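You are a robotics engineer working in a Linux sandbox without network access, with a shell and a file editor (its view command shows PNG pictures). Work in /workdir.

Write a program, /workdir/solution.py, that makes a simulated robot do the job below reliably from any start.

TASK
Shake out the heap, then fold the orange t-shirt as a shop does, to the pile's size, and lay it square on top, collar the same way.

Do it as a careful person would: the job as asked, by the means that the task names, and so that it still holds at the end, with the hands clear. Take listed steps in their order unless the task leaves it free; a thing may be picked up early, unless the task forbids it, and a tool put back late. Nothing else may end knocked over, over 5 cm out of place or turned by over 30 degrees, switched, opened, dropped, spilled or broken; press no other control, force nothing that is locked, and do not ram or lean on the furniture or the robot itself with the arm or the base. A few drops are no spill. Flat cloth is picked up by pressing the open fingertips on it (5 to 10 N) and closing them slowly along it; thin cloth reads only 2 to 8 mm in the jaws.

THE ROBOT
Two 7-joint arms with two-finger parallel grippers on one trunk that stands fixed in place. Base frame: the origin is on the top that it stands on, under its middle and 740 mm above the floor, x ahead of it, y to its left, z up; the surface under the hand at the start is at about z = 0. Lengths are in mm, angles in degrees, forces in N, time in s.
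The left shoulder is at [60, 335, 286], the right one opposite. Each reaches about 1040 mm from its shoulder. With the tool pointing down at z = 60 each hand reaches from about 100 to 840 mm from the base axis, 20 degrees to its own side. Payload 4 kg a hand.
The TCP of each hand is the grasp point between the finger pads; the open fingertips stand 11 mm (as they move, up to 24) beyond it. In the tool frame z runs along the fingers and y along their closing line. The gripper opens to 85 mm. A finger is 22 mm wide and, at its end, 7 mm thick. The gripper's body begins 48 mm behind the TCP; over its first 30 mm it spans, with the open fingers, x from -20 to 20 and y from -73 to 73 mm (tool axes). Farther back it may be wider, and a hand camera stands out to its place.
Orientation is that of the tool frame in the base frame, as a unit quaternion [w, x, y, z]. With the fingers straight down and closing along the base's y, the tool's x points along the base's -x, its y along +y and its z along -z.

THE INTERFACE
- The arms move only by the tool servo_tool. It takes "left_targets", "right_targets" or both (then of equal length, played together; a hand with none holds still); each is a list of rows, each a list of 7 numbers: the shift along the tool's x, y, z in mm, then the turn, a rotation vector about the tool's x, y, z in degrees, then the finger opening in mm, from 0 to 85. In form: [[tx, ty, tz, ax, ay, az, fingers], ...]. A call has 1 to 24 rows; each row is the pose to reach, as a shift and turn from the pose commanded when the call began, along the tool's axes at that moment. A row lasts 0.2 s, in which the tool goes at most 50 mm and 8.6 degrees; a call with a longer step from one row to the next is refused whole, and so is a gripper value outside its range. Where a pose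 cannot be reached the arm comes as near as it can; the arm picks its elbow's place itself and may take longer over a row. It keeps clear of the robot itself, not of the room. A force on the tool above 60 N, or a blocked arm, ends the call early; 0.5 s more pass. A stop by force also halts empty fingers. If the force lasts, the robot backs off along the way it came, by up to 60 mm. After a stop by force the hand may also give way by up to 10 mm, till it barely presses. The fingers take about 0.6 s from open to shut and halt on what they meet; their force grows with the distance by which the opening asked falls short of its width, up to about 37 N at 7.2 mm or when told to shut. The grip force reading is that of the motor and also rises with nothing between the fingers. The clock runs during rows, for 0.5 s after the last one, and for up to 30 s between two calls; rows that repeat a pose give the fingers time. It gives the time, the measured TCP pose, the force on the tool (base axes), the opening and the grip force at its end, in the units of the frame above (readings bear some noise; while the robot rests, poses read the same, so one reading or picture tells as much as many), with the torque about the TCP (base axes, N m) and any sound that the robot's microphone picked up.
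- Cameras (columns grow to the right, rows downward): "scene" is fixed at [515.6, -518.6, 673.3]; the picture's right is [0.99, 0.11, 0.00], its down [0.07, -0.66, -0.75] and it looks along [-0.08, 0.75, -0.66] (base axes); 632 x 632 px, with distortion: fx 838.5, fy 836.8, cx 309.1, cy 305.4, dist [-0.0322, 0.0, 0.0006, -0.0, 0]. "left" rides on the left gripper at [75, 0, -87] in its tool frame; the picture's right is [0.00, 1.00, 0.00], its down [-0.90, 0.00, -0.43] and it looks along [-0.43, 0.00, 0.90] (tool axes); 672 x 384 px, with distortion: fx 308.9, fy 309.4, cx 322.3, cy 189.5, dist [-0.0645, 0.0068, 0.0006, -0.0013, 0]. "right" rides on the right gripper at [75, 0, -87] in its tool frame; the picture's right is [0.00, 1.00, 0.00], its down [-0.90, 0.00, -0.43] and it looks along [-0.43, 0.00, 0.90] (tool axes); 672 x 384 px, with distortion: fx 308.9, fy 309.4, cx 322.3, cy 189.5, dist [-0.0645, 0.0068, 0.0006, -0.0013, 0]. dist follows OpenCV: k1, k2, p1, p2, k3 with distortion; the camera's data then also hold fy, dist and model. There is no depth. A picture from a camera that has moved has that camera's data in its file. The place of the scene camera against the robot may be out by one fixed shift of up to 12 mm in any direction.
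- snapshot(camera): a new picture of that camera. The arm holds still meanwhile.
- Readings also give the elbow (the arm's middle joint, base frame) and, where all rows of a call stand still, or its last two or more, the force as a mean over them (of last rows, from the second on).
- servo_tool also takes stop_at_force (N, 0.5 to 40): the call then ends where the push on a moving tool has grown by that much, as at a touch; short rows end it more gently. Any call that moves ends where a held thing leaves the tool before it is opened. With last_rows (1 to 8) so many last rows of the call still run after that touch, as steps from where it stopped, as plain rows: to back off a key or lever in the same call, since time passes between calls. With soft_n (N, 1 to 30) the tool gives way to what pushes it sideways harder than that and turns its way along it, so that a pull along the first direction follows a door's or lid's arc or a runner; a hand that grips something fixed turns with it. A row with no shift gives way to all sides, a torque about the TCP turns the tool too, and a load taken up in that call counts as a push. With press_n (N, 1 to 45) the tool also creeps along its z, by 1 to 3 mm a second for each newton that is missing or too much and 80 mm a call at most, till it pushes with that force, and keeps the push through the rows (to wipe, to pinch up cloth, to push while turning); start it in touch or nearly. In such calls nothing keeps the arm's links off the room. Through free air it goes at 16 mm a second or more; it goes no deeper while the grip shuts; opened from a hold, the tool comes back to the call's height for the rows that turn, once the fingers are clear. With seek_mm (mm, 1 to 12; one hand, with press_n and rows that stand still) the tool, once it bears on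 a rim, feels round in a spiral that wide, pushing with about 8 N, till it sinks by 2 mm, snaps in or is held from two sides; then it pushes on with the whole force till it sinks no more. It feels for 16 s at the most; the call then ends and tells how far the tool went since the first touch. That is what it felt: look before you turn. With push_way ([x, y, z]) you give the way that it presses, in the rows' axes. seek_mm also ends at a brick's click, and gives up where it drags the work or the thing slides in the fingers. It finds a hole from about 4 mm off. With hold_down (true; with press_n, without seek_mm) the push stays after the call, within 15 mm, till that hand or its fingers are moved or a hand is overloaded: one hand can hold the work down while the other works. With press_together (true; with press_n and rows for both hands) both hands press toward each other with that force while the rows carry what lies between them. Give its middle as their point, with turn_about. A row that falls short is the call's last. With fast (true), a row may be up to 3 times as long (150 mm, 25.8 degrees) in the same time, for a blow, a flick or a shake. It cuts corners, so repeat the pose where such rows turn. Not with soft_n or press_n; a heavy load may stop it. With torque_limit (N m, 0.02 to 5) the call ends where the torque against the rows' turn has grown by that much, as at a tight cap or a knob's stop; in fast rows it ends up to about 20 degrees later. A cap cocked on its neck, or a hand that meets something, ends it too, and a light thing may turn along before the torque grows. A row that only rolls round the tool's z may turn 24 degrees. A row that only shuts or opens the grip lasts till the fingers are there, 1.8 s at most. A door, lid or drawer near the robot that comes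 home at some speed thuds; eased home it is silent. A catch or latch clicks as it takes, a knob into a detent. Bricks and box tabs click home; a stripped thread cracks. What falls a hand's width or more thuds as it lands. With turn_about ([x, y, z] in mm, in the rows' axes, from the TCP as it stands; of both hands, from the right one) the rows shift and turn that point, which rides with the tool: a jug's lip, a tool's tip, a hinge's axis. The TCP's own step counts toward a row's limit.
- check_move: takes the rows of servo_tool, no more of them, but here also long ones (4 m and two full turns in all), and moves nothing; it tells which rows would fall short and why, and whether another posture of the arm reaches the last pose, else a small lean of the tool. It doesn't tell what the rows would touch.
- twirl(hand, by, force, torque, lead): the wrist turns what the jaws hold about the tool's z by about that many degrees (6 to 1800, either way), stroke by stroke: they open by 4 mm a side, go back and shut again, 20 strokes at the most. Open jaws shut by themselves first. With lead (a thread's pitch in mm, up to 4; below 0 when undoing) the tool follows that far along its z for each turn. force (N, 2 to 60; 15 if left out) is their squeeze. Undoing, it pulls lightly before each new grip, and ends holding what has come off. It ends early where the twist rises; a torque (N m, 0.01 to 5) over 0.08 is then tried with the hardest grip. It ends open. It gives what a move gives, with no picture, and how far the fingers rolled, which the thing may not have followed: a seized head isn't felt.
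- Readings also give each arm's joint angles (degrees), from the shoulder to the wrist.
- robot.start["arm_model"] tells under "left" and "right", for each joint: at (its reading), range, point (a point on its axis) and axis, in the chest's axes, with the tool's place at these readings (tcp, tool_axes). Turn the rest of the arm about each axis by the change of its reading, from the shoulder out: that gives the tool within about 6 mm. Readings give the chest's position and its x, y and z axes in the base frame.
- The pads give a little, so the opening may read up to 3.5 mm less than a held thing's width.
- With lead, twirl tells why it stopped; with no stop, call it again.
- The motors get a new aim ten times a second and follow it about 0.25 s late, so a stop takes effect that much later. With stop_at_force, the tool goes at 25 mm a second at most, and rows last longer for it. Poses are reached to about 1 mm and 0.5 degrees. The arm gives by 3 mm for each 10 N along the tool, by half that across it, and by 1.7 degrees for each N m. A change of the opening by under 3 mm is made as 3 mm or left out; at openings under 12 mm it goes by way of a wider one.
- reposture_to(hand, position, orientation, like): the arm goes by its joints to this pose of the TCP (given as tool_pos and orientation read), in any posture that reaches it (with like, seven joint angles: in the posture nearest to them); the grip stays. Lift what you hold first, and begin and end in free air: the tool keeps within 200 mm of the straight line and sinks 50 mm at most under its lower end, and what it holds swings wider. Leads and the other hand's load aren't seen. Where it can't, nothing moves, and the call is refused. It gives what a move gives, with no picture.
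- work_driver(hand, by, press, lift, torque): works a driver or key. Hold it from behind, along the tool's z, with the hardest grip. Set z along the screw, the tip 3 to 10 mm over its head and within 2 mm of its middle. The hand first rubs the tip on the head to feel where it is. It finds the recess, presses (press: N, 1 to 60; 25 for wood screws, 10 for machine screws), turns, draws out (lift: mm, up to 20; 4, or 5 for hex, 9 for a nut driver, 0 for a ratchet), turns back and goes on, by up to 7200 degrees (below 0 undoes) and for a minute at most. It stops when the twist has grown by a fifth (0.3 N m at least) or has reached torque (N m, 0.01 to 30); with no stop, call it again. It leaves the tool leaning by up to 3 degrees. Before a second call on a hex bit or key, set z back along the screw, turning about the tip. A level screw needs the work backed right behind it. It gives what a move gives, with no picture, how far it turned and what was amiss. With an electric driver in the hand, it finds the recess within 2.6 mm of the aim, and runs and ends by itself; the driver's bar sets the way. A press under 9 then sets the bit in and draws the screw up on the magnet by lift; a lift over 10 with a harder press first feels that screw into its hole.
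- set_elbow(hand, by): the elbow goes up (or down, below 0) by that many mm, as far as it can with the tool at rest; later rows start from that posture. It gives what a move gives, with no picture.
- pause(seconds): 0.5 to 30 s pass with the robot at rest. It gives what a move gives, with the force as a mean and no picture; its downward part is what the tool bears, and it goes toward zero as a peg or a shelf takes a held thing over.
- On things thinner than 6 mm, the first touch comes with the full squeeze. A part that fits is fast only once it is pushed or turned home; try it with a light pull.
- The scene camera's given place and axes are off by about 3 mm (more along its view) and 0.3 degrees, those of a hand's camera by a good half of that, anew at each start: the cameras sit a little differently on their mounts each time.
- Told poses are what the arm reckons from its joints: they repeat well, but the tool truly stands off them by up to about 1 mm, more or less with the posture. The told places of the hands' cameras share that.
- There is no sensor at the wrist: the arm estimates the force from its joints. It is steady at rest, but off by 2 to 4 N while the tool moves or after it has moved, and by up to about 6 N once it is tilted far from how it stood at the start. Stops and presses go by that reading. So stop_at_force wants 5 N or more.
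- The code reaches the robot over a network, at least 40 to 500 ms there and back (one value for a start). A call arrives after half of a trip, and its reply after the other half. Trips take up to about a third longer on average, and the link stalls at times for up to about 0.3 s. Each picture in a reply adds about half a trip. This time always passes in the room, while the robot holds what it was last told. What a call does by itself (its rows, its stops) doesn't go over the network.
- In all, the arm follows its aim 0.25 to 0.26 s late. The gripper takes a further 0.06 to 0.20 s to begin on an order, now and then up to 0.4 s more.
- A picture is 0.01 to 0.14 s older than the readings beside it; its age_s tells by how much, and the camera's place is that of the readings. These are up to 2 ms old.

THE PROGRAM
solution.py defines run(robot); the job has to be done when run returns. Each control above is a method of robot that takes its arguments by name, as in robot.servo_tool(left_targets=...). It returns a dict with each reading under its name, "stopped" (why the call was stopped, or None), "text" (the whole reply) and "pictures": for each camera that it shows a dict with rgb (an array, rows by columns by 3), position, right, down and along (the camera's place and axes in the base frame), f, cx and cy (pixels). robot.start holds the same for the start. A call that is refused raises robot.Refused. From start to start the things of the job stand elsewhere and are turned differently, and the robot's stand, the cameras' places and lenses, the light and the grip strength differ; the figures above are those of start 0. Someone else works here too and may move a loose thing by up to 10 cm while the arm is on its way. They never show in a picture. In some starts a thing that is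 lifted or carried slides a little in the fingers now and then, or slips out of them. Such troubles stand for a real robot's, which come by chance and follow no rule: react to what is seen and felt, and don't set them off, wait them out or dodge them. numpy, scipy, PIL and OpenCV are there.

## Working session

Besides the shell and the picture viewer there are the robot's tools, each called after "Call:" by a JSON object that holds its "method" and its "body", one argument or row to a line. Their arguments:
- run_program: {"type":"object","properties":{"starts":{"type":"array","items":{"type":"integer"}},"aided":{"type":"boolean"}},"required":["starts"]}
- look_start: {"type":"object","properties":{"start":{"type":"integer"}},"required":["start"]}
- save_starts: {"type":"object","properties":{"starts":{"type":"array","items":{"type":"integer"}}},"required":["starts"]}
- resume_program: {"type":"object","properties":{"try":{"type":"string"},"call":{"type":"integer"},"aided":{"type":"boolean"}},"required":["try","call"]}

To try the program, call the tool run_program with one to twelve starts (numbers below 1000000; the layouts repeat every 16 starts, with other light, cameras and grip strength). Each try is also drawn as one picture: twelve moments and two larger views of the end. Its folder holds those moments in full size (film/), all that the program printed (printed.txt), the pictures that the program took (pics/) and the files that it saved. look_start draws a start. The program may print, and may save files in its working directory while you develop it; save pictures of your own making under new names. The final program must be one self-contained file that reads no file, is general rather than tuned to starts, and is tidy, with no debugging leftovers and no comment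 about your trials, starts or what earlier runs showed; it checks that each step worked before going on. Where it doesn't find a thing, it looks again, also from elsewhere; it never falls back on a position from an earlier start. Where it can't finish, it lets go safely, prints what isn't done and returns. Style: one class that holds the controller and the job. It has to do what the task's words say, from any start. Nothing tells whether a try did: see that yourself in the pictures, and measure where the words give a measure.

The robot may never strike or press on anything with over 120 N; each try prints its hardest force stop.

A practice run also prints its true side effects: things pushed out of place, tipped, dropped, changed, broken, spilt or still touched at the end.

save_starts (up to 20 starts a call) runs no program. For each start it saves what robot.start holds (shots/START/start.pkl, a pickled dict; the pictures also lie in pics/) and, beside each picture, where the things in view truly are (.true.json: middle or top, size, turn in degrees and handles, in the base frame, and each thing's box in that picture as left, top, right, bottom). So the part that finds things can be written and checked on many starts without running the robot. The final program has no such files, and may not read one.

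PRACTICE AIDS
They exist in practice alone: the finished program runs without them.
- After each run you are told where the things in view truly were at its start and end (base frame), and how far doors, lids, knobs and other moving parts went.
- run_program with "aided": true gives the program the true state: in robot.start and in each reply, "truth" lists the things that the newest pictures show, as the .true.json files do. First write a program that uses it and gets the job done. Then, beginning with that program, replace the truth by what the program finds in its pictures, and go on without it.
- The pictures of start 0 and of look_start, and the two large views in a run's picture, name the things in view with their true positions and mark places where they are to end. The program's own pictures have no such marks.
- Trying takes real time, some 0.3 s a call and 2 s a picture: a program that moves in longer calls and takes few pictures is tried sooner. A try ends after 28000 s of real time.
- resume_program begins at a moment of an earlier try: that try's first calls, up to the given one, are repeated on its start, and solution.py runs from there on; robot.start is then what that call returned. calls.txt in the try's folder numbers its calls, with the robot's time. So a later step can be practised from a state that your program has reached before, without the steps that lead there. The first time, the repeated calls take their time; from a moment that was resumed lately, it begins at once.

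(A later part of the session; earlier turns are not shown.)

View /tmp/v.png

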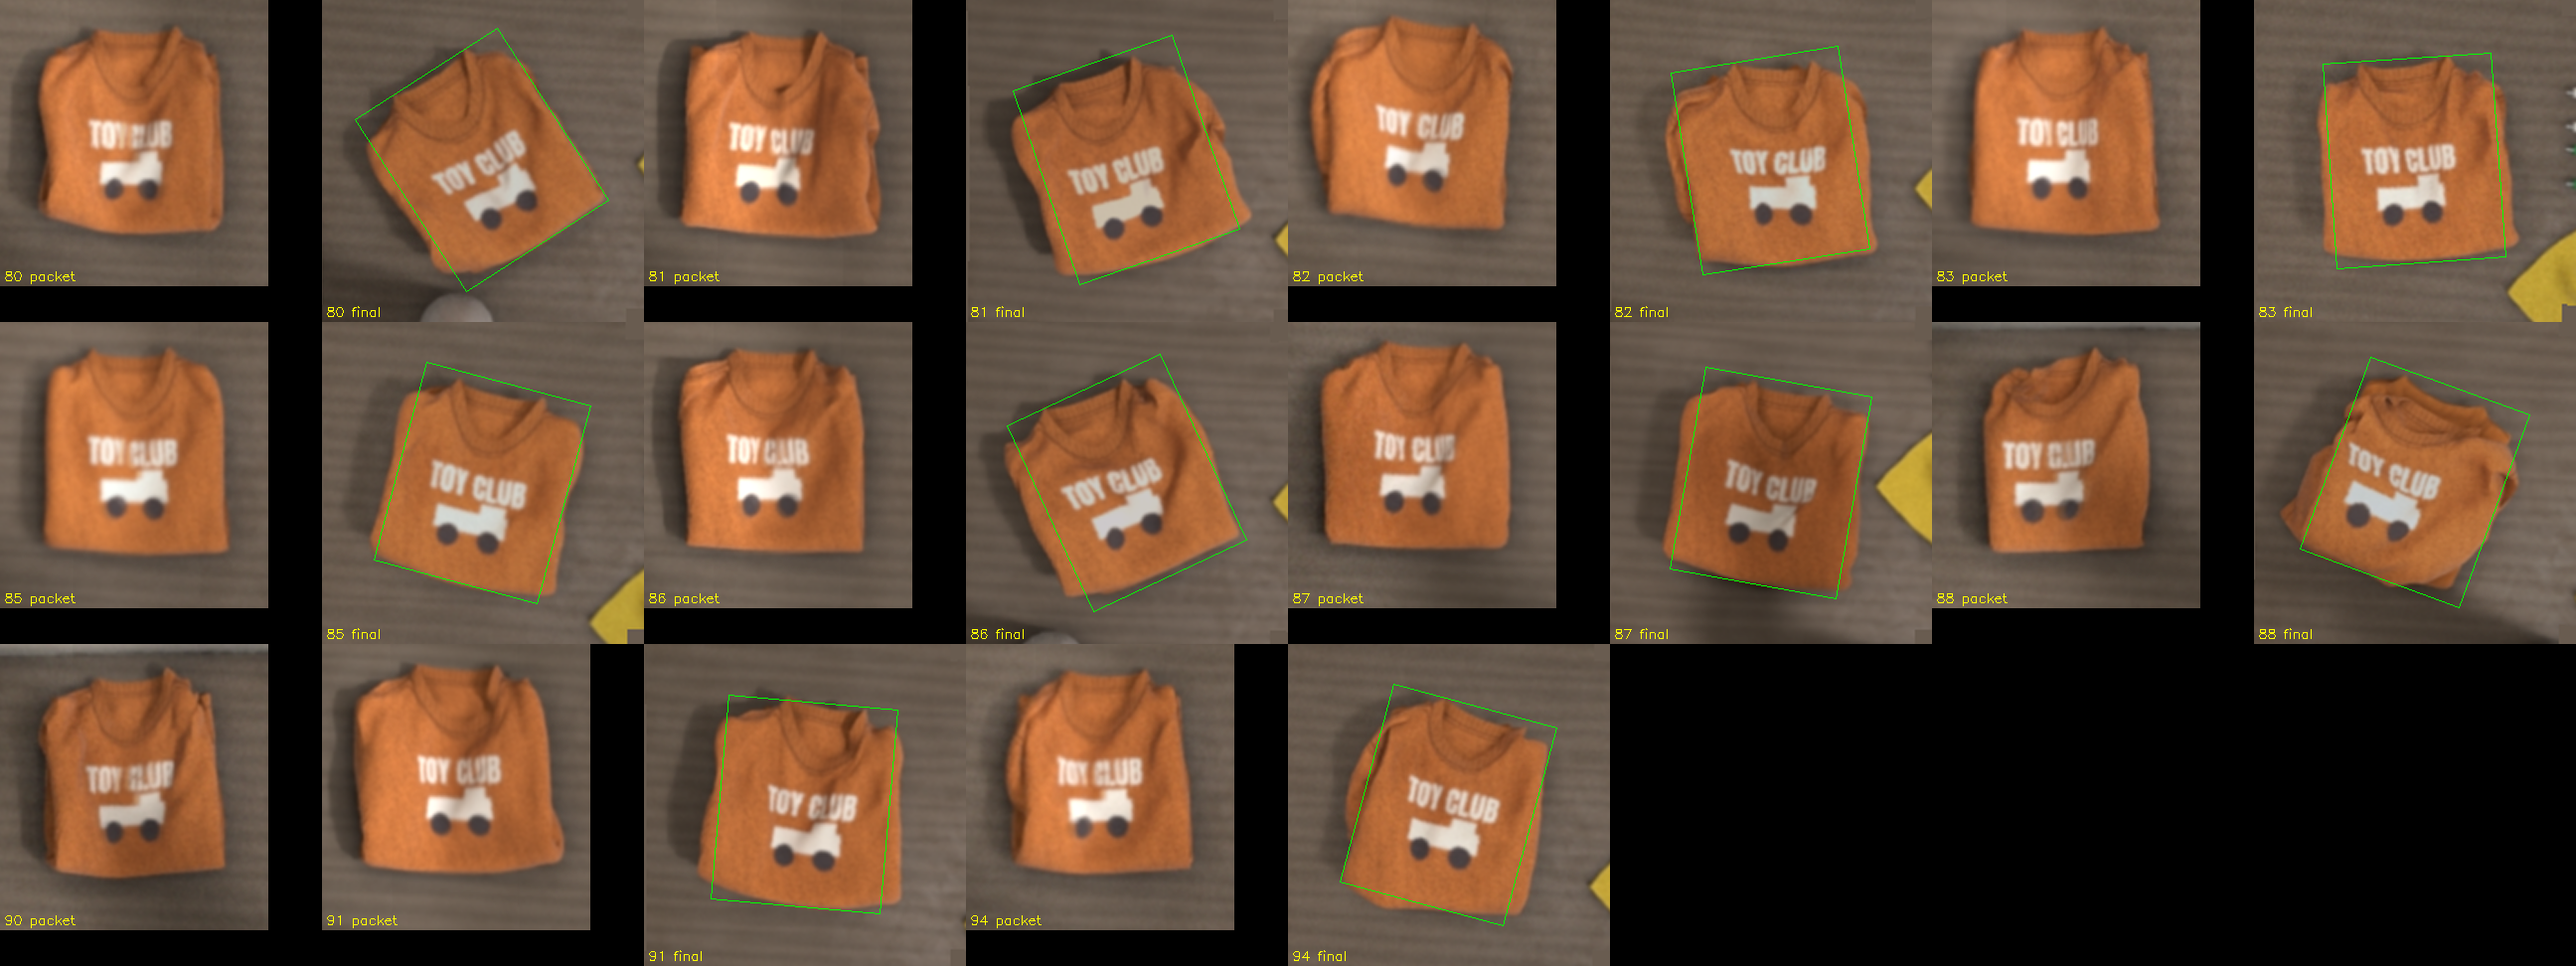

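```bash
cd /workdir/dev && wc -l *.py && cat p0_head.py p1_motion.py p2_sight.py
```

```text
   94 base.py
   22 dry.py
   24 hook0.py
    6 hook1.py
   14 judge.py
   24 kin.py
   18 mos.py
   32 off.py
   46 p0_head.py
  153 p1_motion.py
   78 p2_sight.py
  157 p3_find.py
  186 p4_job.py
   15 raw.py
   20 s1.py
   45 see.py
   27 stage.py
    6 survey_view.py
   15 t_hem.py
    3 var.py
   57 vis.py
   23 x_check.py
 1065 total
"""Shake out a heaped t-shirt, fold it as a shop does and lay it square on its pile.

A pose is [x, y, z of the fingertips, yaw, lean toward +x, lean toward +y, opening];
the two hands' poses go together as an array of two rows, left then right.
A frame is [x, y, heading] on the table; in it, s runs along the heading and t to its left.
"""
from contextlib import suppress

import cv2
import numpy as np
from scipy import ndimage
from scipy.spatial.transform import Rotation

HANDS = ("left", "right")
SIDE = np.array([1, -1])
X, Y, Z, YAW, LEAN_X, LEAN_Y, GAP = range(7)
DOWN = Rotation.from_quat([0, 1, 0, 0])

# The hand as balls (x, y, z from the fingertips, radius): wrist, barrel, knuckles, camera, plug.
HAND_BALLS = np.array([[0, 0, -333, 64], [0, 0, -170, 48], [0, 46, -90, 25], [0, -46, -90, 25],
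                       [72, 0, -130, 38], [-42, 0, -135, 26]], float)
COLUMN_RADIUS = 47
ELBOW_SWING = (0, -40)
LEANS = np.mgrid[-45:46, -45:46].reshape(2, -1).T.astype(float)

# The table is mapped on a grid of CELL mm.
CELL = 2.0
GRID = np.stack(np.meshgrid(np.arange(0, 900, CELL), np.arange(-800, 900, CELL), indexing="ij"), -1)
SEARCH = np.array([[0, 0], [90, 0], [0, -130], [0, 130], [-90, 0]])

# The shirt lying open, in mm: its body, and the middle of a cuff from the middle of the hem.
WIDTH, LENGTH = 310, 435
CUFF_S, CUFF_T = -285, 222


class ShirtFolder:
    def __init__(self, robot):
        self.robot = robot
        self.reading = robot.start
        joints = np.array([robot.start["arm_model"][hand]["point"] for hand in HANDS])
        self.shoulders = joints[:, 0] * [1, 1, 0] + robot.start["chest position"]
        self.upper_arm, self.forearm = np.linalg.norm(np.diff(joints[0, 1::2], axis=0), axis=1)
        self.walls = np.array([np.inf, np.inf])
        self.pile = self.pile_size = self.pile_top = self.lane = self.place = None
        self.pose = self.measured_pose([min(85, self.reading[hand + "_width"]) for hand in HANDS])

    # ---- Geometry ----

    @staticmethod
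    def axes(heading):
        """Rows: the unit vectors along a heading and to its left."""
        c, s = np.cos(np.radians(heading)), np.sin(np.radians(heading))
        return np.array([[c, s], [-s, c]])

    @staticmethod
    def heading(vector):
        return np.degrees(np.arctan2(vector[..., 1], vector[..., 0]))

    @staticmethod
    def wrap(angle, period=360):
        return (angle + period / 2) % period - period / 2

    def to_table(self, frame, points):
        return frame[:2] + np.asarray(points) @ self.axes(frame[2])

    def to_frame(self, frame, points):
        return (points - frame[:2]) @ self.axes(frame[2]).T

    @staticmethod
    def tilt(lean):
        return Rotation.from_rotvec(lean @ [[0, -1, 0], [1, 0, 0]], degrees=True)

    def attitude(self, yaw, lean):
        return self.tilt(lean) * Rotation.from_euler("z", yaw, degrees=True) * DOWN

    @staticmethod
    def finger_reach(gap):
        """How far the fingertips stand beyond the TCP; they swing forward as they shut."""
        return np.sqrt(57.15 ** 2 - (gap / 2 - 4.9) ** 2) - 32.04

    def tool(self, pose):
        """The TCP and the orientation of one hand's pose."""
        turn = self.attitude(pose[YAW], pose[LEAN_X:GAP])
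        return pose[:YAW] - turn.apply([0, 0, self.finger_reach(pose[GAP])]), turn

    def pair(self, frame, s, t, z, yaw, ahead=0, outward=0, gap=0):
        """Poses mirrored about a frame's axis; each value is one number or one for each hand."""
        s, t, z, yaw, ahead, outward, gap, _ = np.broadcast_arrays(s, t, z, yaw, ahead, outward, gap, SIDE)
        lean = np.c_[ahead, SIDE * outward] @ self.axes(frame[2])
        return np.c_[self.to_table(frame, np.c_[s, SIDE * t]), z, frame[2] + SIDE * yaw, lean, gap]

    @staticmethod
    def vary(pose, z=None, rise=0, gap=None, shift=0):
        pose = pose.copy()
        pose[:, :Z] += shift
        pose[:, Z] = (pose[:, Z] if z is None else z) + rise
        if gap is not None:
            pose[:, GAP] = gap
        return pose

    # ---- Motion ----

    def read(self, name):
        return np.array([self.reading[f"{hand}_{name}"] for hand in HANDS])

    def bearing(self, i, point):
        """The direction of a point from an arm's shoulder, counted toward that arm's side."""
        return SIDE[i] * self.heading(point[:Z] - self.shoulders[i, :Z])

    def measured_pose(self, gaps):
        poses = []
        for i, gap in enumerate(gaps):
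            turn = Rotation.from_quat(np.roll(self.read("orientation")[i], -1))
            along = turn.apply([0, 0, 1])
            lean = along[:2] / max(np.hypot(*along[:2]), 1e-9) * np.degrees(np.arccos(min(-along[2], 1)))
            tip = self.read("tool_pos")[i] + along * self.finger_reach(gap)
            yaw = (self.tilt(lean).inv() * turn * DOWN.inv()).as_rotvec(degrees=True)[2]
            wound = SIDE[i] * (180 + self.bearing(i, tip) - self.read("joint angles")[i, 6])
            poses.append([*tip, wound + self.wrap(yaw - wound), *lean, gap])
        return np.array(poses)

    def strain(self, i, pose, leans):
        """For each lean, how far a hand is beyond its arm's reach or too near a wall or column."""
        turns = self.attitude(pose[YAW], leans).as_matrix()
        balls = pose[:YAW] + np.einsum("nij,bj->nbi", turns, HAND_BALLS[:, :3])
        radii = HAND_BALLS[:, 3]
        wrist = balls[:, 0] - self.shoulders[i]
        reach, level = np.linalg.norm(wrist, axis=1), np.hypot(wrist[:, X], wrist[:, Y])
        crook = (self.forearm ** 2 + reach ** 2 - self.upper_arm ** 2) / (2 * self.forearm * reach)
        slope = np.arctan2(wrist[:, Z], level) - np.arccos(np.clip(crook, -1, 1))
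        forearm = np.c_[wrist[:, :Z] * (np.cos(slope) / level)[:, None], np.sin(slope)]
        bend = np.degrees(np.arccos(np.clip(np.sum(forearm * turns[:, :, 2], axis=1), -1, 1)))
        excess = [0 * reach, 258 - reach, reach - 712, 5 * (bend - 113),
                  (balls[..., :Z] + radii[:, None] + 6 - self.walls).max(axis=(1, 2))]
        for j, column in enumerate(self.shoulders):
            above = np.maximum(balls[..., Z] - column[Z], 0) * (j == i)
            away = np.hypot(np.linalg.norm(balls[..., :Z] - column[:Z], axis=2), above)
            excess.append((radii + COLUMN_RADIUS + 30 - away).max(axis=1))
        return np.max(excess, axis=0)

    def fit(self, poses, uneven=1):
        """The nearest poses that the arms can take, by leaning the hands about their fingertips.

        A lean that lifts one finger above the other counts uneven times as much.
        """
        poses = poses.copy()
        poses[:, :Z] = np.minimum(poses[:, :Z], self.walls - 36)
        for i, pose in enumerate(poses):
            if self.strain(i, pose, pose[None, LEAN_X:GAP])[0] > 0:
                change = (LEANS - pose[LEAN_X:GAP]) @ self.axes(pose[YAW]).T
                cost = np.hypot(change[:, 0], uneven * change[:, 1]) + 50 * self.strain(i, pose, LEANS)
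                pose[LEAN_X:GAP] = LEANS[np.argmin(cost)]
            wrist = pose[:YAW] + self.tool(pose)[1].apply(HAND_BALLS[0, :3])
            middle = SIDE[i] * (180 + self.bearing(i, wrist))
            pose[YAW] = np.clip(pose[YAW], middle - 145, middle + 145)
        return poses

    def between(self, a, b, step, turn):
        """Evenly spaced poses after a, up to b, within a step and a turn of each other."""
        way = max(np.linalg.norm(self.tool(p)[0] - self.tool(q)[0]) for p, q in zip(a, b))
        angle = np.linalg.norm((b - a)[:, YAW:GAP], axis=1).max()
        return np.linspace(a, b, 1 + int(np.ceil(max(way / step, angle / turn, 1))))[1:]

    def move(self, *goals, step=40, fast=False, **options):
        """Take the hands through the goals, step mm a row; raise RuntimeError if they fall short."""
        most = 3 if fast else 1
        path = [self.pose]
        for goal in goals:
            for poses in self.between(path[-1], self.fit(goal), step, 7 * most):
                path.extend(self.between(path[-1], self.fit(poses), 47 * most, 7.6 * most))
        for first in range(1, len(path), 24):
            self.play(np.array(path[first:first + 24]), fast=fast, **options)

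    def play(self, path, **options):
        for i, hand in enumerate(HANDS):
            origin, start = self.tool(self.pose[i])
            rows = []
            for pose in path[:, i]:
                tcp, turn = self.tool(pose)
                rows.append([*start.inv().apply(tcp - origin),
                             *(start.inv() * turn).as_rotvec(degrees=True), np.clip(pose[GAP], 0, 85)])
            options[hand + "_targets"] = np.array(rows).tolist()
        self.reading = self.robot.servo_tool(**options)
        trouble = self.reading["stopped"] or next((key for key in self.reading if "out of reach" in key), None)
        self.pose = self.measured_pose(path[-1, :, GAP]) if trouble else path[-1]
        if trouble:
            raise RuntimeError(trouble)

    def ease_arms(self):
        """Bring each elbow back to where it keeps clear of the wall and of the other arm."""
        for i, swing in enumerate(ELBOW_SWING):
            joints = self.read("joint angles")[i]
            if abs(joints[2] - swing) > 20:
                tcp, turn = self.tool(self.pose[i])
                like = [0.75 * swing - self.bearing(i, tcp), abs(joints[1]), swing, joints[3], 0, *joints[5:]]
                with suppress(self.robot.Refused):
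                    self.reading = self.robot.reposture_to(hand=HANDS[i], position=tcp.tolist(), like=np.array(like).tolist(),
                                                           orientation=np.roll(turn.as_quat(), 1).tolist())

    # ---- Sight ----

    def snap(self, i):
        return self.robot.snapshot(camera=HANDS[i])["pictures"][HANDS[i]]

    @staticmethod
    def project(picture, z):
        """The pixel of each grid cell at height z, and whether it shows beside the open fingers."""
        rays = np.dstack([GRID, np.full(GRID.shape[:2], z)]) - picture["position"]
        depth = np.maximum(rays @ picture["along"], 1)
        x, y = rays @ picture["right"] / depth, rays @ picture["down"] / depth
        k1, k2, p1, p2, k3 = picture["dist"]
        r2 = np.minimum(x * x + y * y, 3)
        scale = 1 + r2 * (k1 + r2 * (k2 + r2 * k3))
        u = picture["f"] * (x * scale + 2 * p1 * x * y + p2 * (r2 + 2 * x * x)) + picture["cx"]
        v = picture["fy"] * (y * scale + p1 * (r2 + 2 * y * y) + 2 * p2 * x * y) + picture["cy"]
        rows, columns = picture["rgb"].shape[:2]
        inside = (r2 < 3) & (u > 1) & (u < columns - 2) & (v > 1) & (v < rows - 14)
        return u.astype(np.float32), v.astype(np.float32), inside & ((y < 0.125) | (np.abs(x) < 0.32))

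    def top_view(self, pictures, z):
        """Log colours on the grid relative to the bare table's, each cell from the nearest camera."""
        total, weights = 0, 0
        for picture in pictures:
            u, v, seen = self.project(picture, z)
            rgb = cv2.GaussianBlur(picture["rgb"].astype(np.float32), (0, 0), 0.7)
            colour = np.log(cv2.remap(rgb, u, v, cv2.INTER_LINEAR) + 4)
            camera = picture["position"][:Z]
            near = np.all(GRID < np.minimum(self.walls, camera + 200), axis=2)
            table = seen & near & (colour[..., 0] - colour[..., 2] < 0.7)
            weight = seen * np.exp(-np.linalg.norm(GRID - camera, axis=2) / 30)
            total = total + weight[..., None] * (colour - np.median(colour[table], axis=0))
            weights = weights + weight
        return (total / np.maximum(weights, 1e-30)[..., None]).astype(np.float32), weights > 0

    @staticmethod
    def orange(colour):
        """Where orange cloth lies, its print included."""
        red, green = colour[..., 0] - colour[..., 1], colour[..., 1] - colour[..., 2]
        mask = (red > 0.2) & (green > 0.17) & (red + green > 0.52) & (green < 3.5 * red)
        return ndimage.binary_opening(ndimage.binary_fill_holes(mask), iterations=2)

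    @staticmethod
    def ink(colour, cloth):
        """The white and the dark parts of the print on a piece of cloth."""
        grey = ndimage.binary_erosion(cloth, iterations=2) & (colour[..., 0] - colour[..., 2] < 0.3)
        return grey & (colour[..., 2] > 0.4), grey & (colour[..., 0] < 0)

    @staticmethod
    def blobs(mask, least=12000):
        """The separate pieces of a mask that cover at least so many square mm, largest first."""
        labels, _ = ndimage.label(mask)
        areas = np.bincount(labels.ravel())[1:] * CELL ** 2
        return [labels == k + 1 for k in np.argsort(-areas) if areas[k] >= least]

    def find_walls(self, colour, seen):
        """Where the table ends ahead and on the left: the strongest straight change of colour."""
        walls = []
        bare = np.where((seen & ~self.orange(colour))[..., None], colour, np.nan)
        for axis, view in ((X, bare), (Y, bare.swapaxes(0, 1))):
            places = np.unique(GRID[..., axis])[4:-4]
            if walls:
                view = view[:, :int(walls[0] / CELL)]
            change = view[8:] - view[:-8]
            lines = (places > 400) & (np.isfinite(change[..., 0]).sum(axis=1) * CELL > 200)
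            change = np.nanmedian(change[lines], axis=1)
            strength = np.abs(change[:, 1]) + 3 * np.abs(change[:, 0] - change[:, 1])
            walls.append(places[lines][np.argmax(strength)] - 2 * CELL)
        return np.array(walls)

    @staticmethod
    def clutter(colour, seen):
        """Where anything stands out from the table around it."""
        levels = np.clip(colour * 80 + 128, 0, 255).astype(np.uint8)
        change = (levels - cv2.medianBlur(levels, 25).astype(float)) / 80
        stands_out = (np.abs(change).max(axis=2) > 0.3) | (np.ptp(colour, axis=2) > 0.5)
        return ndimage.binary_opening(stands_out & ndimage.binary_erosion(seen, iterations=6))
```

```bash
cd /workdir/dev && cat p3_find.py
```

```text
    # ---- Finding things ----

    def look(self, place):
        """Pictures of both hand cameras from high above a place."""
        clear = self.vary(self.pose, z=np.maximum(self.pose[:, Z], 170))
        above = self.pair(np.array([*place, 0]), 0, 150, 450, 90, outward=-10, gap=85)
        self.move(clear, above, above, step=100, fast=True)
        self.ease_arms()
        return [self.snap(0), self.snap(1)]

    def look_at_pile(self, place):
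        """A picture of the right hand's camera from straight above the pile."""
        clear = self.vary(self.pose, z=np.maximum(self.pose[:, Z], 170))
        above = self.pair(np.array([*place, 0]), [max(0, 380 - place[X]), 0], [400, 45], 420, 90,
                          outward=-13, gap=85)
        self.move(clear, above, above, step=100, fast=True)
        return self.snap(1)

    @staticmethod
    def sample(values, points):
        cells = np.round((points - GRID[0, 0]) / CELL).astype(int)
        cells = np.clip(cells, 0, np.array(values.shape[:2]) - 1)
        return values[cells[..., 0], cells[..., 1]]

    def box(self, mask, heading):
        """The frame, nearest to a heading, and the size of the smallest rectangle round a mask."""
        points = GRID[mask]
        centre, _, angle = cv2.minAreaRect(points.astype(np.float32))
        frame = np.array([*centre, heading + self.wrap(angle - heading, 90)])
        return frame, np.ptp(self.to_frame(frame, points), axis=0) + CELL

    def on_pile(self, margin):
        return np.all(np.abs(self.to_frame(self.pile, GRID)) < self.pile_size / 2 + margin, axis=2)

    def printed(self, picture, z):
        """The piece of cloth that shows the most print, the print's middle and its heading."""
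        colour, _ = self.top_view([picture], z)
        pieces = [(cloth, *self.ink(colour, cloth)) for cloth in self.blobs(self.orange(colour))]
        pieces = [piece for piece in pieces if piece[1].sum() * CELL ** 2 > 2000 and piece[2].any()]
        if not pieces:
            return None
        cloth, white, dark = max(pieces, key=lambda piece: piece[1].sum())
        middle = GRID[white].mean(axis=0)
        return cloth, middle, self.heading(middle - GRID[dark].mean(axis=0))

    def survey(self):
        """Find the walls, the pile, the heap and a free lane in which to lay the shirt out."""
        between_hands = np.array([350, self.pose[:, Y].mean()])
        self.ease_arms()
        for offset in SEARCH:
            pictures = self.look(between_hands + offset)
            colour, seen = self.top_view(pictures, 0)
            self.walls = self.find_walls(colour, seen)
            pile = self.printed(pictures[1], 0)
            heaps = [cloth for cloth in self.blobs(self.orange(colour)) if pile and not (cloth & pile[0]).any()]
            if heaps and self.measure_pile(pictures[1], pile[1]):
                self.place = GRID[heaps[0]].mean(axis=0)
                cloths = ndimage.binary_dilation(heaps[0] | pile[0], iterations=15)
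                self.choose_lane(self.clutter(colour, seen) & ~cloths | self.on_pile(0))
                return
        raise RuntimeError("the heap and the pile were not both found")

    def measure_pile(self, afar, middle):
        """The pile's height from the print's parallax, then its frame (toward the collar) and size."""
        above = self.look_at_pile(middle)
        found = self.printed(above, 0)
        if not found:
            return False
        slants = [(p["position"][:Z] - at) / p["position"][Z] for p, at in ((afar, middle), (above, found[1]))]
        parallax = slants[0] - slants[1]
        self.pile_top = (found[1] - middle) @ parallax / (parallax @ parallax) + 4
        cloth, _, heading = self.printed(above, 0.7 * self.pile_top)
        self.pile, self.pile_size = self.box(cloth, heading)
        return True

    def choose_lane(self, taken):
        """Where the hem is to lie so that the open shirt keeps clear of everything else."""
        x = min(630, self.walls[X] - 66)
        taken = taken & (GRID[..., X] > self.shoulders[0, X] + 80) & (GRID[..., X] < x)
        room = (ndimage.distance_transform_edt(~taken) - ndimage.distance_transform_edt(taken)) * CELL
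        s = np.arange(-LENGTH + 60, 0, 10.0)
        half = np.where(np.abs(s - CUFF_S) < 60, CUFF_T + 10, WIDTH / 2 + 15)
        shape = np.concatenate([np.c_[s, half * share] for share in np.linspace(-1, 1, 41)])
        ys = self.place[Y] + np.arange(-200, 200, 4)
        clearance = np.array([self.sample(room, shape + [x, y]).min() for y in ys])
        y = ys[np.argmax(np.minimum(clearance, 30) - 0.05 * np.abs(ys))]
        self.lane = np.array([min(x, max(590, 560 + 0.4 * abs(y))), y, 0])

    def find_shirt(self, z=4):
        """The top view's colours and the shirt's mask, seen from above its middle."""
        for offset in (SEARCH[0], *SEARCH):
            above = self.place + offset
            colour, _ = self.top_view(self.look(above), z)
            found = self.blobs(self.orange(colour) & ~self.on_pile(6))
            if found:
                self.place = GRID[found[0]].mean(axis=0)
                if np.linalg.norm(self.place - above) < 70 + np.linalg.norm(offset):
                    return colour, found[0]
        raise RuntimeError("the shirt was not found")

    def two_ends(self, mask, way=None):
        """Grips just inside the outermost points along a way, else the longest one; the left first."""
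        points = GRID[mask]
        if way is None:
            hull = cv2.convexHull(points.astype(np.float32))[:, 0]
            way = max((hull[:, None] - hull).reshape(-1, 2), key=np.linalg.norm)
        along = points @ self.axes(self.heading(way) % 180)[0]
        return np.array([points[side * along > (side * along).max() - 25].mean(axis=0) for side in SIDE])

    def corners(self, mask):
        """The points at which an outline turns sharply outward."""
        outline = max(cv2.findContours(mask.astype(np.uint8), cv2.RETR_EXTERNAL, cv2.CHAIN_APPROX_NONE)[0], key=len)
        points = GRID[outline[:, 0, 1], outline[:, 0, 0]]
        cover = self.sample(cv2.GaussianBlur(mask.astype(np.float32), (0, 0), 16 / CELL), points)
        return points[(cover < 0.43) & (cover == ndimage.minimum_filter1d(cover, 31, mode="wrap"))]

    def find_hem(self, mask):
        """The frame, heading outward, of a straight square-cornered end as wide as the body."""
        corners = self.corners(mask)
        best, hem = 0.85, None
        for left in corners:
            for right in corners:
                half = np.linalg.norm(left - right) / 2
                frame = np.array([*(left + right) / 2, self.wrap(self.heading(left - right) - 90)])
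                if not 0.72 < 2 * half / WIDTH < 1.1 or abs(self.wrap(frame[2], 180)) > 35:
                    continue
                fits = []
                for beyond in (-18, 18):
                    rim = [np.linspace([beyond, -half + 20], [beyond, half - 20], 20)]
                    rim += [np.linspace([-20, t], [-140, t], 10) for t in SIDE * (WIDTH / 2 - 4 + 2 * beyond)]
                    fits.append(self.sample(mask, self.to_table(frame, np.concatenate(rim))) == (beyond < 0))
                if np.mean(fits) > best:
                    best, hem = np.mean(fits), (frame, half)
        return hem

    def extent(self, mask, origin, heading):
        """How far the cloth reaches from a point along a heading."""
        points = self.to_frame(np.array([*origin, heading]), GRID[mask])
        return points[np.abs(points[:, 1]) < 4, 0].max(initial=0)

    def edges(self, frame, mask, s):
        """How far the cloth reaches to the left and to the right of a frame's axis at s."""
        return np.array([self.extent(mask, self.to_table(frame, [at, 0]), frame[2] + 90 * side)
                         for at, side in np.broadcast(s, SIDE)])

    def body(self, mask, stretch, heading=0):
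        """The frame at the far end of the cloth, midway between its sides; its length and width."""
        frame = np.array([*GRID[mask].mean(axis=0), heading])
        for _ in range(3):
            along = self.to_frame(frame, GRID[mask])[:, 0]
            end = np.percentile(along, 98) + 0.018 * np.ptp(along)
            back = np.linspace(*stretch, 20)
            edges = np.array([self.edges(frame, mask, end - s) for s in back])
            slope, offset = np.polyfit(-back, edges @ SIDE / 2, 1)
            frame = np.array([*self.to_table(frame, [end, offset]), frame[2] + np.degrees(np.arctan(slope))])
        return frame, end - along.min(), np.median(edges.sum(axis=1))
```

```bash
cd /workdir/dev && cat p4_job.py hook0.py var.py hook1.py mk.sh
```

```text
    # ---- Handling cloth ----

    def sideways(self, frame):
        """For each hand, the way from its side toward a frame's axis."""
        return -np.outer(SIDE, self.axes(frame[2])[1])

    def lengthways(self, frame):
        return np.tile(self.axes(frame[2])[0], (2, 1))

    def pinch(self, edges, inward, depth=22, thickness=2, force=7, busy=np.array([True, True])):
        """Take hold of two edges of cloth, depth mm inward of them; tell whether both hands hold.

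        The inner finger pins the cloth while the outer one slides along the table and turns the edge up.
        """
        def closing(gap):
            poses = self.vary(edges, z=thickness, gap=gap, shift=inward * (depth - gap / 2))
            poses[:, LEAN_X:GAP] += inward * np.degrees(np.arcsin(thickness / (max(gap, 13, 2 * thickness) + 7)))
            poses = self.fit(poses, uneven=3)
            for pose, way, needed in zip(poses, inward, busy):
                across, along, _ = self.tool(pose)[1].as_matrix().T
                rise = along[Z] * np.sign(along[:Z] @ way) * (gap / 2 + 3.5)
                pose[Z] = max(rise, thickness - rise) + 5 * abs(across[Z]) if needed else 70
            return poses

        start = closing(depth + 10)
        self.move(self.vary(start, z=190), self.vary(start, z=70), step=100, fast=True)
        free = self.read("ft_force")[:, Z]
        self.move(*[self.vary(start, rise=rise) for rise in (14, 6, 2, 0)])
        press = np.clip(0.3 * (force + free - self.read("ft_force")[:, Z]), -6, 7)
        self.move(*[self.vary(closing(gap), rise=-press) for gap in (*np.linspace(depth + 10, 13, 5), 0, 0)])
        self.move(self.vary(self.pose, rise=12))
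        holds = np.all(self.read("width")[busy] > 0.8)
        if not holds:
            self.let_go(-inward, 0)
        return holds

    def release(self, poses, onward, comb, gap=26):
        """Poses that open the jaws onward, then comb the edge that they held flat that way."""
        return [self.vary(poses, gap=gap, rise=rise, shift=onward * (gap / 2 + share * comb))
                for rise, share in ((1, 0), (2, 0), (3, 0.3), (4, 0.65), (6, 1), (25, 1), (65, 1))]

    def let_go(self, onward, comb):
        self.move(*self.release(self.pose, onward, comb))

    def shake_and_lay(self, half, yaw, end, drop):
        """Shake the shirt, which hangs drop mm, then lay it down away from the robot, the hands ending at x = end."""
        def hands(x, z):
            return self.pair(self.lane * [0, 1, 0], x, half, z, yaw)

        first = max(end + 40 - drop, 125)
        self.move(*[hands(max(first, 300), z) for z in (480, 425, 495, 425, 495, 495)], step=140, fast=True)
        self.move(hands(first, drop + 45), hands(first, drop), hands(first + 15, drop - 40), hands(end - 20, 50),
                  hands(end, 16), step=35)
        self.let_go(self.lengthways(self.lane), 25)

    # ---- The job ----

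    def spread_by_ends(self, ends):
        """Take the cloth by two ends, draw them apart till it is taut, shake it and lay it out."""
        frame = np.array([*ends.mean(axis=0), self.heading(ends[0] - ends[1]) - 90])
        half = np.linalg.norm(ends[0] - ends[1]) / 2
        if not self.pinch(self.pair(frame, 0, half + 6, 0, 0), self.sideways(frame)):
            return
        aloft = np.array([300, self.lane[Y], 0])
        self.move(self.vary(self.pose, z=160), self.pair(aloft, 0, half - 16, 440, 0))
        try:
            for reach, step in ((CUFF_T - 35, 5), (CUFF_T + 10, 3)):
                self.move(self.pair(aloft, 0, max(half - 16, reach), 440, 0), step=step, stop_at_force=6)
        except RuntimeError:
            if np.any(self.read("width") < 0.8):
                raise
        end = min(self.walls[X] - 80, 620)
        self.shake_and_lay(np.ptp(self.pose[:, Y]) / 2 - 10, 0, end, 370)
        self.place = np.array([end - 130, self.lane[Y]])

    def spread_by_hem(self, frame, half):
        """Take the shirt by the corners of its hem, shake it and lay it out in the lane."""
        half -= 16
        away = np.array([*frame[:2], self.wrap(frame[2], 180)])
        if not self.pinch(self.pair(away, 0, half, 0, 90), -self.lengthways(frame)):
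            return
        self.move(self.pair(np.array([380, self.lane[Y], 0]), 0, half - 2, 250, 90),
                  self.pair(np.array([300, self.lane[Y], 0]), 0, half - 2, 470, 90))
        self.shake_and_lay(half - 2, 90, self.lane[X] - 24, LENGTH - 10)
        self.place = self.lane[:2] - [210, 0]

    def shake_out(self):
        """Open the shirt until it lies flat and face down with its collar toward the robot."""
        for tries in range(6):
            colour, mask = self.find_shirt()
            hem = self.find_hem(mask)
            frame, length, width = self.body(mask, (30, 200))
            say("hem", hem, mask.sum() * 4, frame, length, width)
            least = 0.96 - 0.008 * tries
            if length > least * LENGTH and width > least * WIDTH and abs(frame[2]) < 20:
                return mask
            if hem is None:
                self.spread_by_ends(self.two_ends(mask))
            elif abs(hem[0][2]) > 90 and 2 * hem[1] > 0.9 * WIDTH:
                self.spread_by_hem(*hem)
            else:
                self.spread_by_ends(self.two_ends(mask, self.axes(hem[0][2])[1]))
        raise RuntimeError("the shirt did not come to lie open")

    def turn_flaps(self, frame, line, height, slant=0):
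        """One hand after the other carries what it holds over its fold line and lets go."""
        s, t = (self.to_frame(frame, self.pose[:, :Z]) * np.c_[[1, 1], SIDE]).T
        for i in range(2):
            arc = [self.pair(frame, s + slant * share, line + (t - line) * np.cos(np.pi * share),
                             8 + (height - 8) * share + 0.75 * (t - line) * np.sin(np.pi * share), 180)
                   for share in np.linspace(0, 1, 4 + int(np.max(t - line) / 20))[1:]]
            arc += self.release(arc[-1], self.sideways(frame), OPT["fcomb"])
            arc.append(self.pair(frame, s, 190, 110, 180, gap=26))
            self.move(*[np.where(np.arange(2)[:, None] == i, poses, self.pose) for poses in arc], step=44)

    def fold_sides(self, mask):
        """Fold both sides and sleeves onto the back, to the pile's width."""
        frame, _, _ = self.body(mask, (30, 200))
        line = self.pile_size[1] / 2
        for s in OPT["side_s"]:
            if not self.pinch(self.pair(frame, s, self.edges(frame, mask, s), 0, 180), self.sideways(frame), depth=18):
                raise RuntimeError("a side was missed")
            self.turn_flaps(frame, line + OPT["dH"], 10)
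            _, mask = self.find_shirt()
        points = self.to_frame(frame, GRID[mask])
        sleeves = [points[(side * points[:, 1] > (side * points[:, 1]).max() - 35) & (points[:, 0] < -180), 0] for side in SIDE]
        s = np.array([sleeve.mean() if len(sleeve) else CUFF_S for sleeve in sleeves])
        t = np.array([self.edges(frame, mask, s[i])[i] for i in range(2)])
        say("cuffs", s, t, [self.edges(frame, mask, -s).round().tolist() for s in (20, 100, 200)])
        if not self.pinch(self.pair(frame, s, t, 0, 180), self.sideways(frame), depth=20):
            raise RuntimeError("a cuff was missed")
        self.move(self.pair(frame, s, np.maximum(t, 210) - 20, 12, 180), step=10)
        self.turn_flaps(frame, line + OPT["dF"], 16, OPT["ds"])

    def fold_half(self):
        _, mask = self.find_shirt(8)
        frame, length, width = self.body(mask, (30, 350))
        say("strip", frame, length, width, [self.edges(frame, mask, -s).round().tolist() for s in (20, 100, 200, 300, 360)])
        inside = self.pair(frame, 75 - length, 25, 0, 45, ahead=-13, outward=-13)
        headings = frame[2] + 135 * SIDE
        outward = self.axes(headings)[0].T
        reach = np.array([[self.extent(mask, pose[:Z], heading)] for pose, heading in zip(inside, headings)])
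        if not self.pinch(self.vary(inside, shift=outward * reach), -outward, thickness=3):
            raise RuntimeError("a shoulder was missed")
        s, t = (self.to_frame(frame, self.pose[:, :Z]) * np.c_[[1, 1], SIDE]).T
        crease = (min(OPT["over"], self.walls[X] - 15 - frame[X]) - length) / 2
        self.move(*[self.pair(frame, crease - (crease - s) * np.cos(np.pi * share), t,
                              3 + OPT["zl"] * share + 0.7 * (crease - s) * np.sin(np.pi * share),
                              45 + 90 * share, -14, -min(28, 14 + 36 * share))
                    for share in np.linspace(0, 1, 15)[1:]], step=46)
        self.place = self.to_table(frame, [-100, 0])
        self.robot.snapshot(camera="scene")
        self.let_go(self.axes(frame[2] + 45 * SIDE)[0].T, OPT["comb"])

    def stack(self):
        _, mask = self.find_shirt(12)
        frame, length, width = self.body(mask, (55, 185))
        frame[:2] = self.to_table(frame, [-length / 2, 0])
        say("packet", frame, length, width, self.box(mask, 0))
        s, t = length / 2 - OPT["d"], OPT["t"]
        out, pitch = -24, OPT["pitch"]
        edge = self.edges(frame, mask, s).max()
        if not self.pinch(self.pair(frame, s, edge, 0, 180), self.sideways(frame), depth=edge - t, thickness=OPT["thick"], force=OPT["force"]):
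            raise RuntimeError("the folded shirt was missed")
        hang = length / 2 + s
        self.move(self.pair(frame, s - 25, t, 70, 180, pitch, out),
                  self.pair(frame, s - hang / 2, t, hang + self.pile_top + 30, 180, pitch, out), step=30)
        self.robot.snapshot(camera="scene")

        def hands(back, z, pitch):
            return self.pair(self.pile, s - back, t, self.pile_top + z, 180, pitch, out)

        back = OPT["back"] * hang
        self.move(hands(80, hang + 30, pitch), hands(back, hang + 15, pitch), step=35)
        self.snap(1)
        self.move(hands(back, 0.85 * hang, pitch), hands(0.2 * back, 50, pitch), hands(0, 20, min(pitch, 0)), step=25)
        self.let_go(-self.sideways(self.pile), OPT["pcomb"])

    def work(self):
        self.survey()
        say("survey", self.walls, self.pile, self.pile_size, self.pile_top, self.lane)
        self.fold_sides(self.shake_out())
        self.fold_half()
        self.stack()
        self.look_at_pile(self.pile[:2])
        say("final x")
import os, time, json, traceback
_log = open("log.txt", "w")
def say(*a): print(*a, file=_log, flush=True)
START = int(os.getcwd().split("start")[-1].split("_")[0])
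def things(r, name): return [o for o in r.get("truth") or [] if o["name"] == name]
class Spy:
    def __init__(s, robot):
        s.r = robot; s.start = robot.start; s.Refused = robot.Refused; s.t0 = time.time(); s.n = 0; s.truth = None
    def __getattr__(s, name):
        def call(**kw):
            l = getattr(s.r, name)(**kw); s.n += 1
            who = "/".join(f.name for f in traceback.extract_stack()[-6:-1] if f.name not in ("move", "play", "run", "<listcomp>", "<module>", "work"))
            if name == "snapshot":
                t = things(l, "orange t-shirt")
                if t:
                    s.truth = t[0]
                    if kw["camera"] == "right": say("   truth", {k: np.round(v).astype(int).tolist() if k != "lies_open" else v for k, v in t[0].items() if k not in ("name", "box")})
                say(f"#{s.n} snap {kw['camera']} {who.split('/snap')[0].split('/')[-1]}")
            elif name == "check_move": say(l)
            else:
                I = lambda v: ",".join(str(int(round(x))) for x in v)
                say(f"#{s.n} [{time.time()-s.t0:.0f}s t={l['clock']}] {name[:5]} {who} n={len(kw.get('left_targets', []))}", *[f"| {I(l[h+'_tool_pos'])} F{I(l[h+'_ft_force'])} w{l[h+'_width']} E{I(l[h+'_elbow'])} J{I(l[h+'_joint angles'])}" for h in ("left", "right")], "STOP " + l["stopped"] if l["stopped"] else "", *[f"STOP {k}: {v}" for k, v in l.items() if "reach" in k or "sound" in k])
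            return l
        return call
VARIANTS = {
 80: dict(), 81: dict(thick=6), 82: dict(thick=12), 83: dict(pitch=0), 85: dict(d=100), 86: dict(pitch=-12, comb=8),
 87: dict(pitch=25), 88: dict(), 89: dict(back=1.05, zl=36), 90: dict(d=100, pitch=25, thick=12), 91: dict(t=68, pcomb=5), 94: dict(d=72, thick=6, force=16, comb=30)}
OPT = dict(side_s=[-70], dH=0, dF=-9, ds=-15, over=38, zl=28, d=85, t=62, thick=9, force=10, comb=18, fcomb=15, pcomb=15, pitch=12, back=0.85)
def run(robot):
    OPT.update(VARIANTS.get(START, {})); say(OPT)
    np.set_printoptions(precision=1, suppress=True, legacy="1.25")
    try: ShirtFolder(Spy(robot)).work()
    except Exception: say(traceback.format_exc()[-900:])
#!/bin/bash
cd /workdir/dev; cat p[0-9]_*.py hook0.py var.py hook1.py > ../solution.py; python3 -c "import ast;ast.parse(open('/workdir/solution.py').read())"
```

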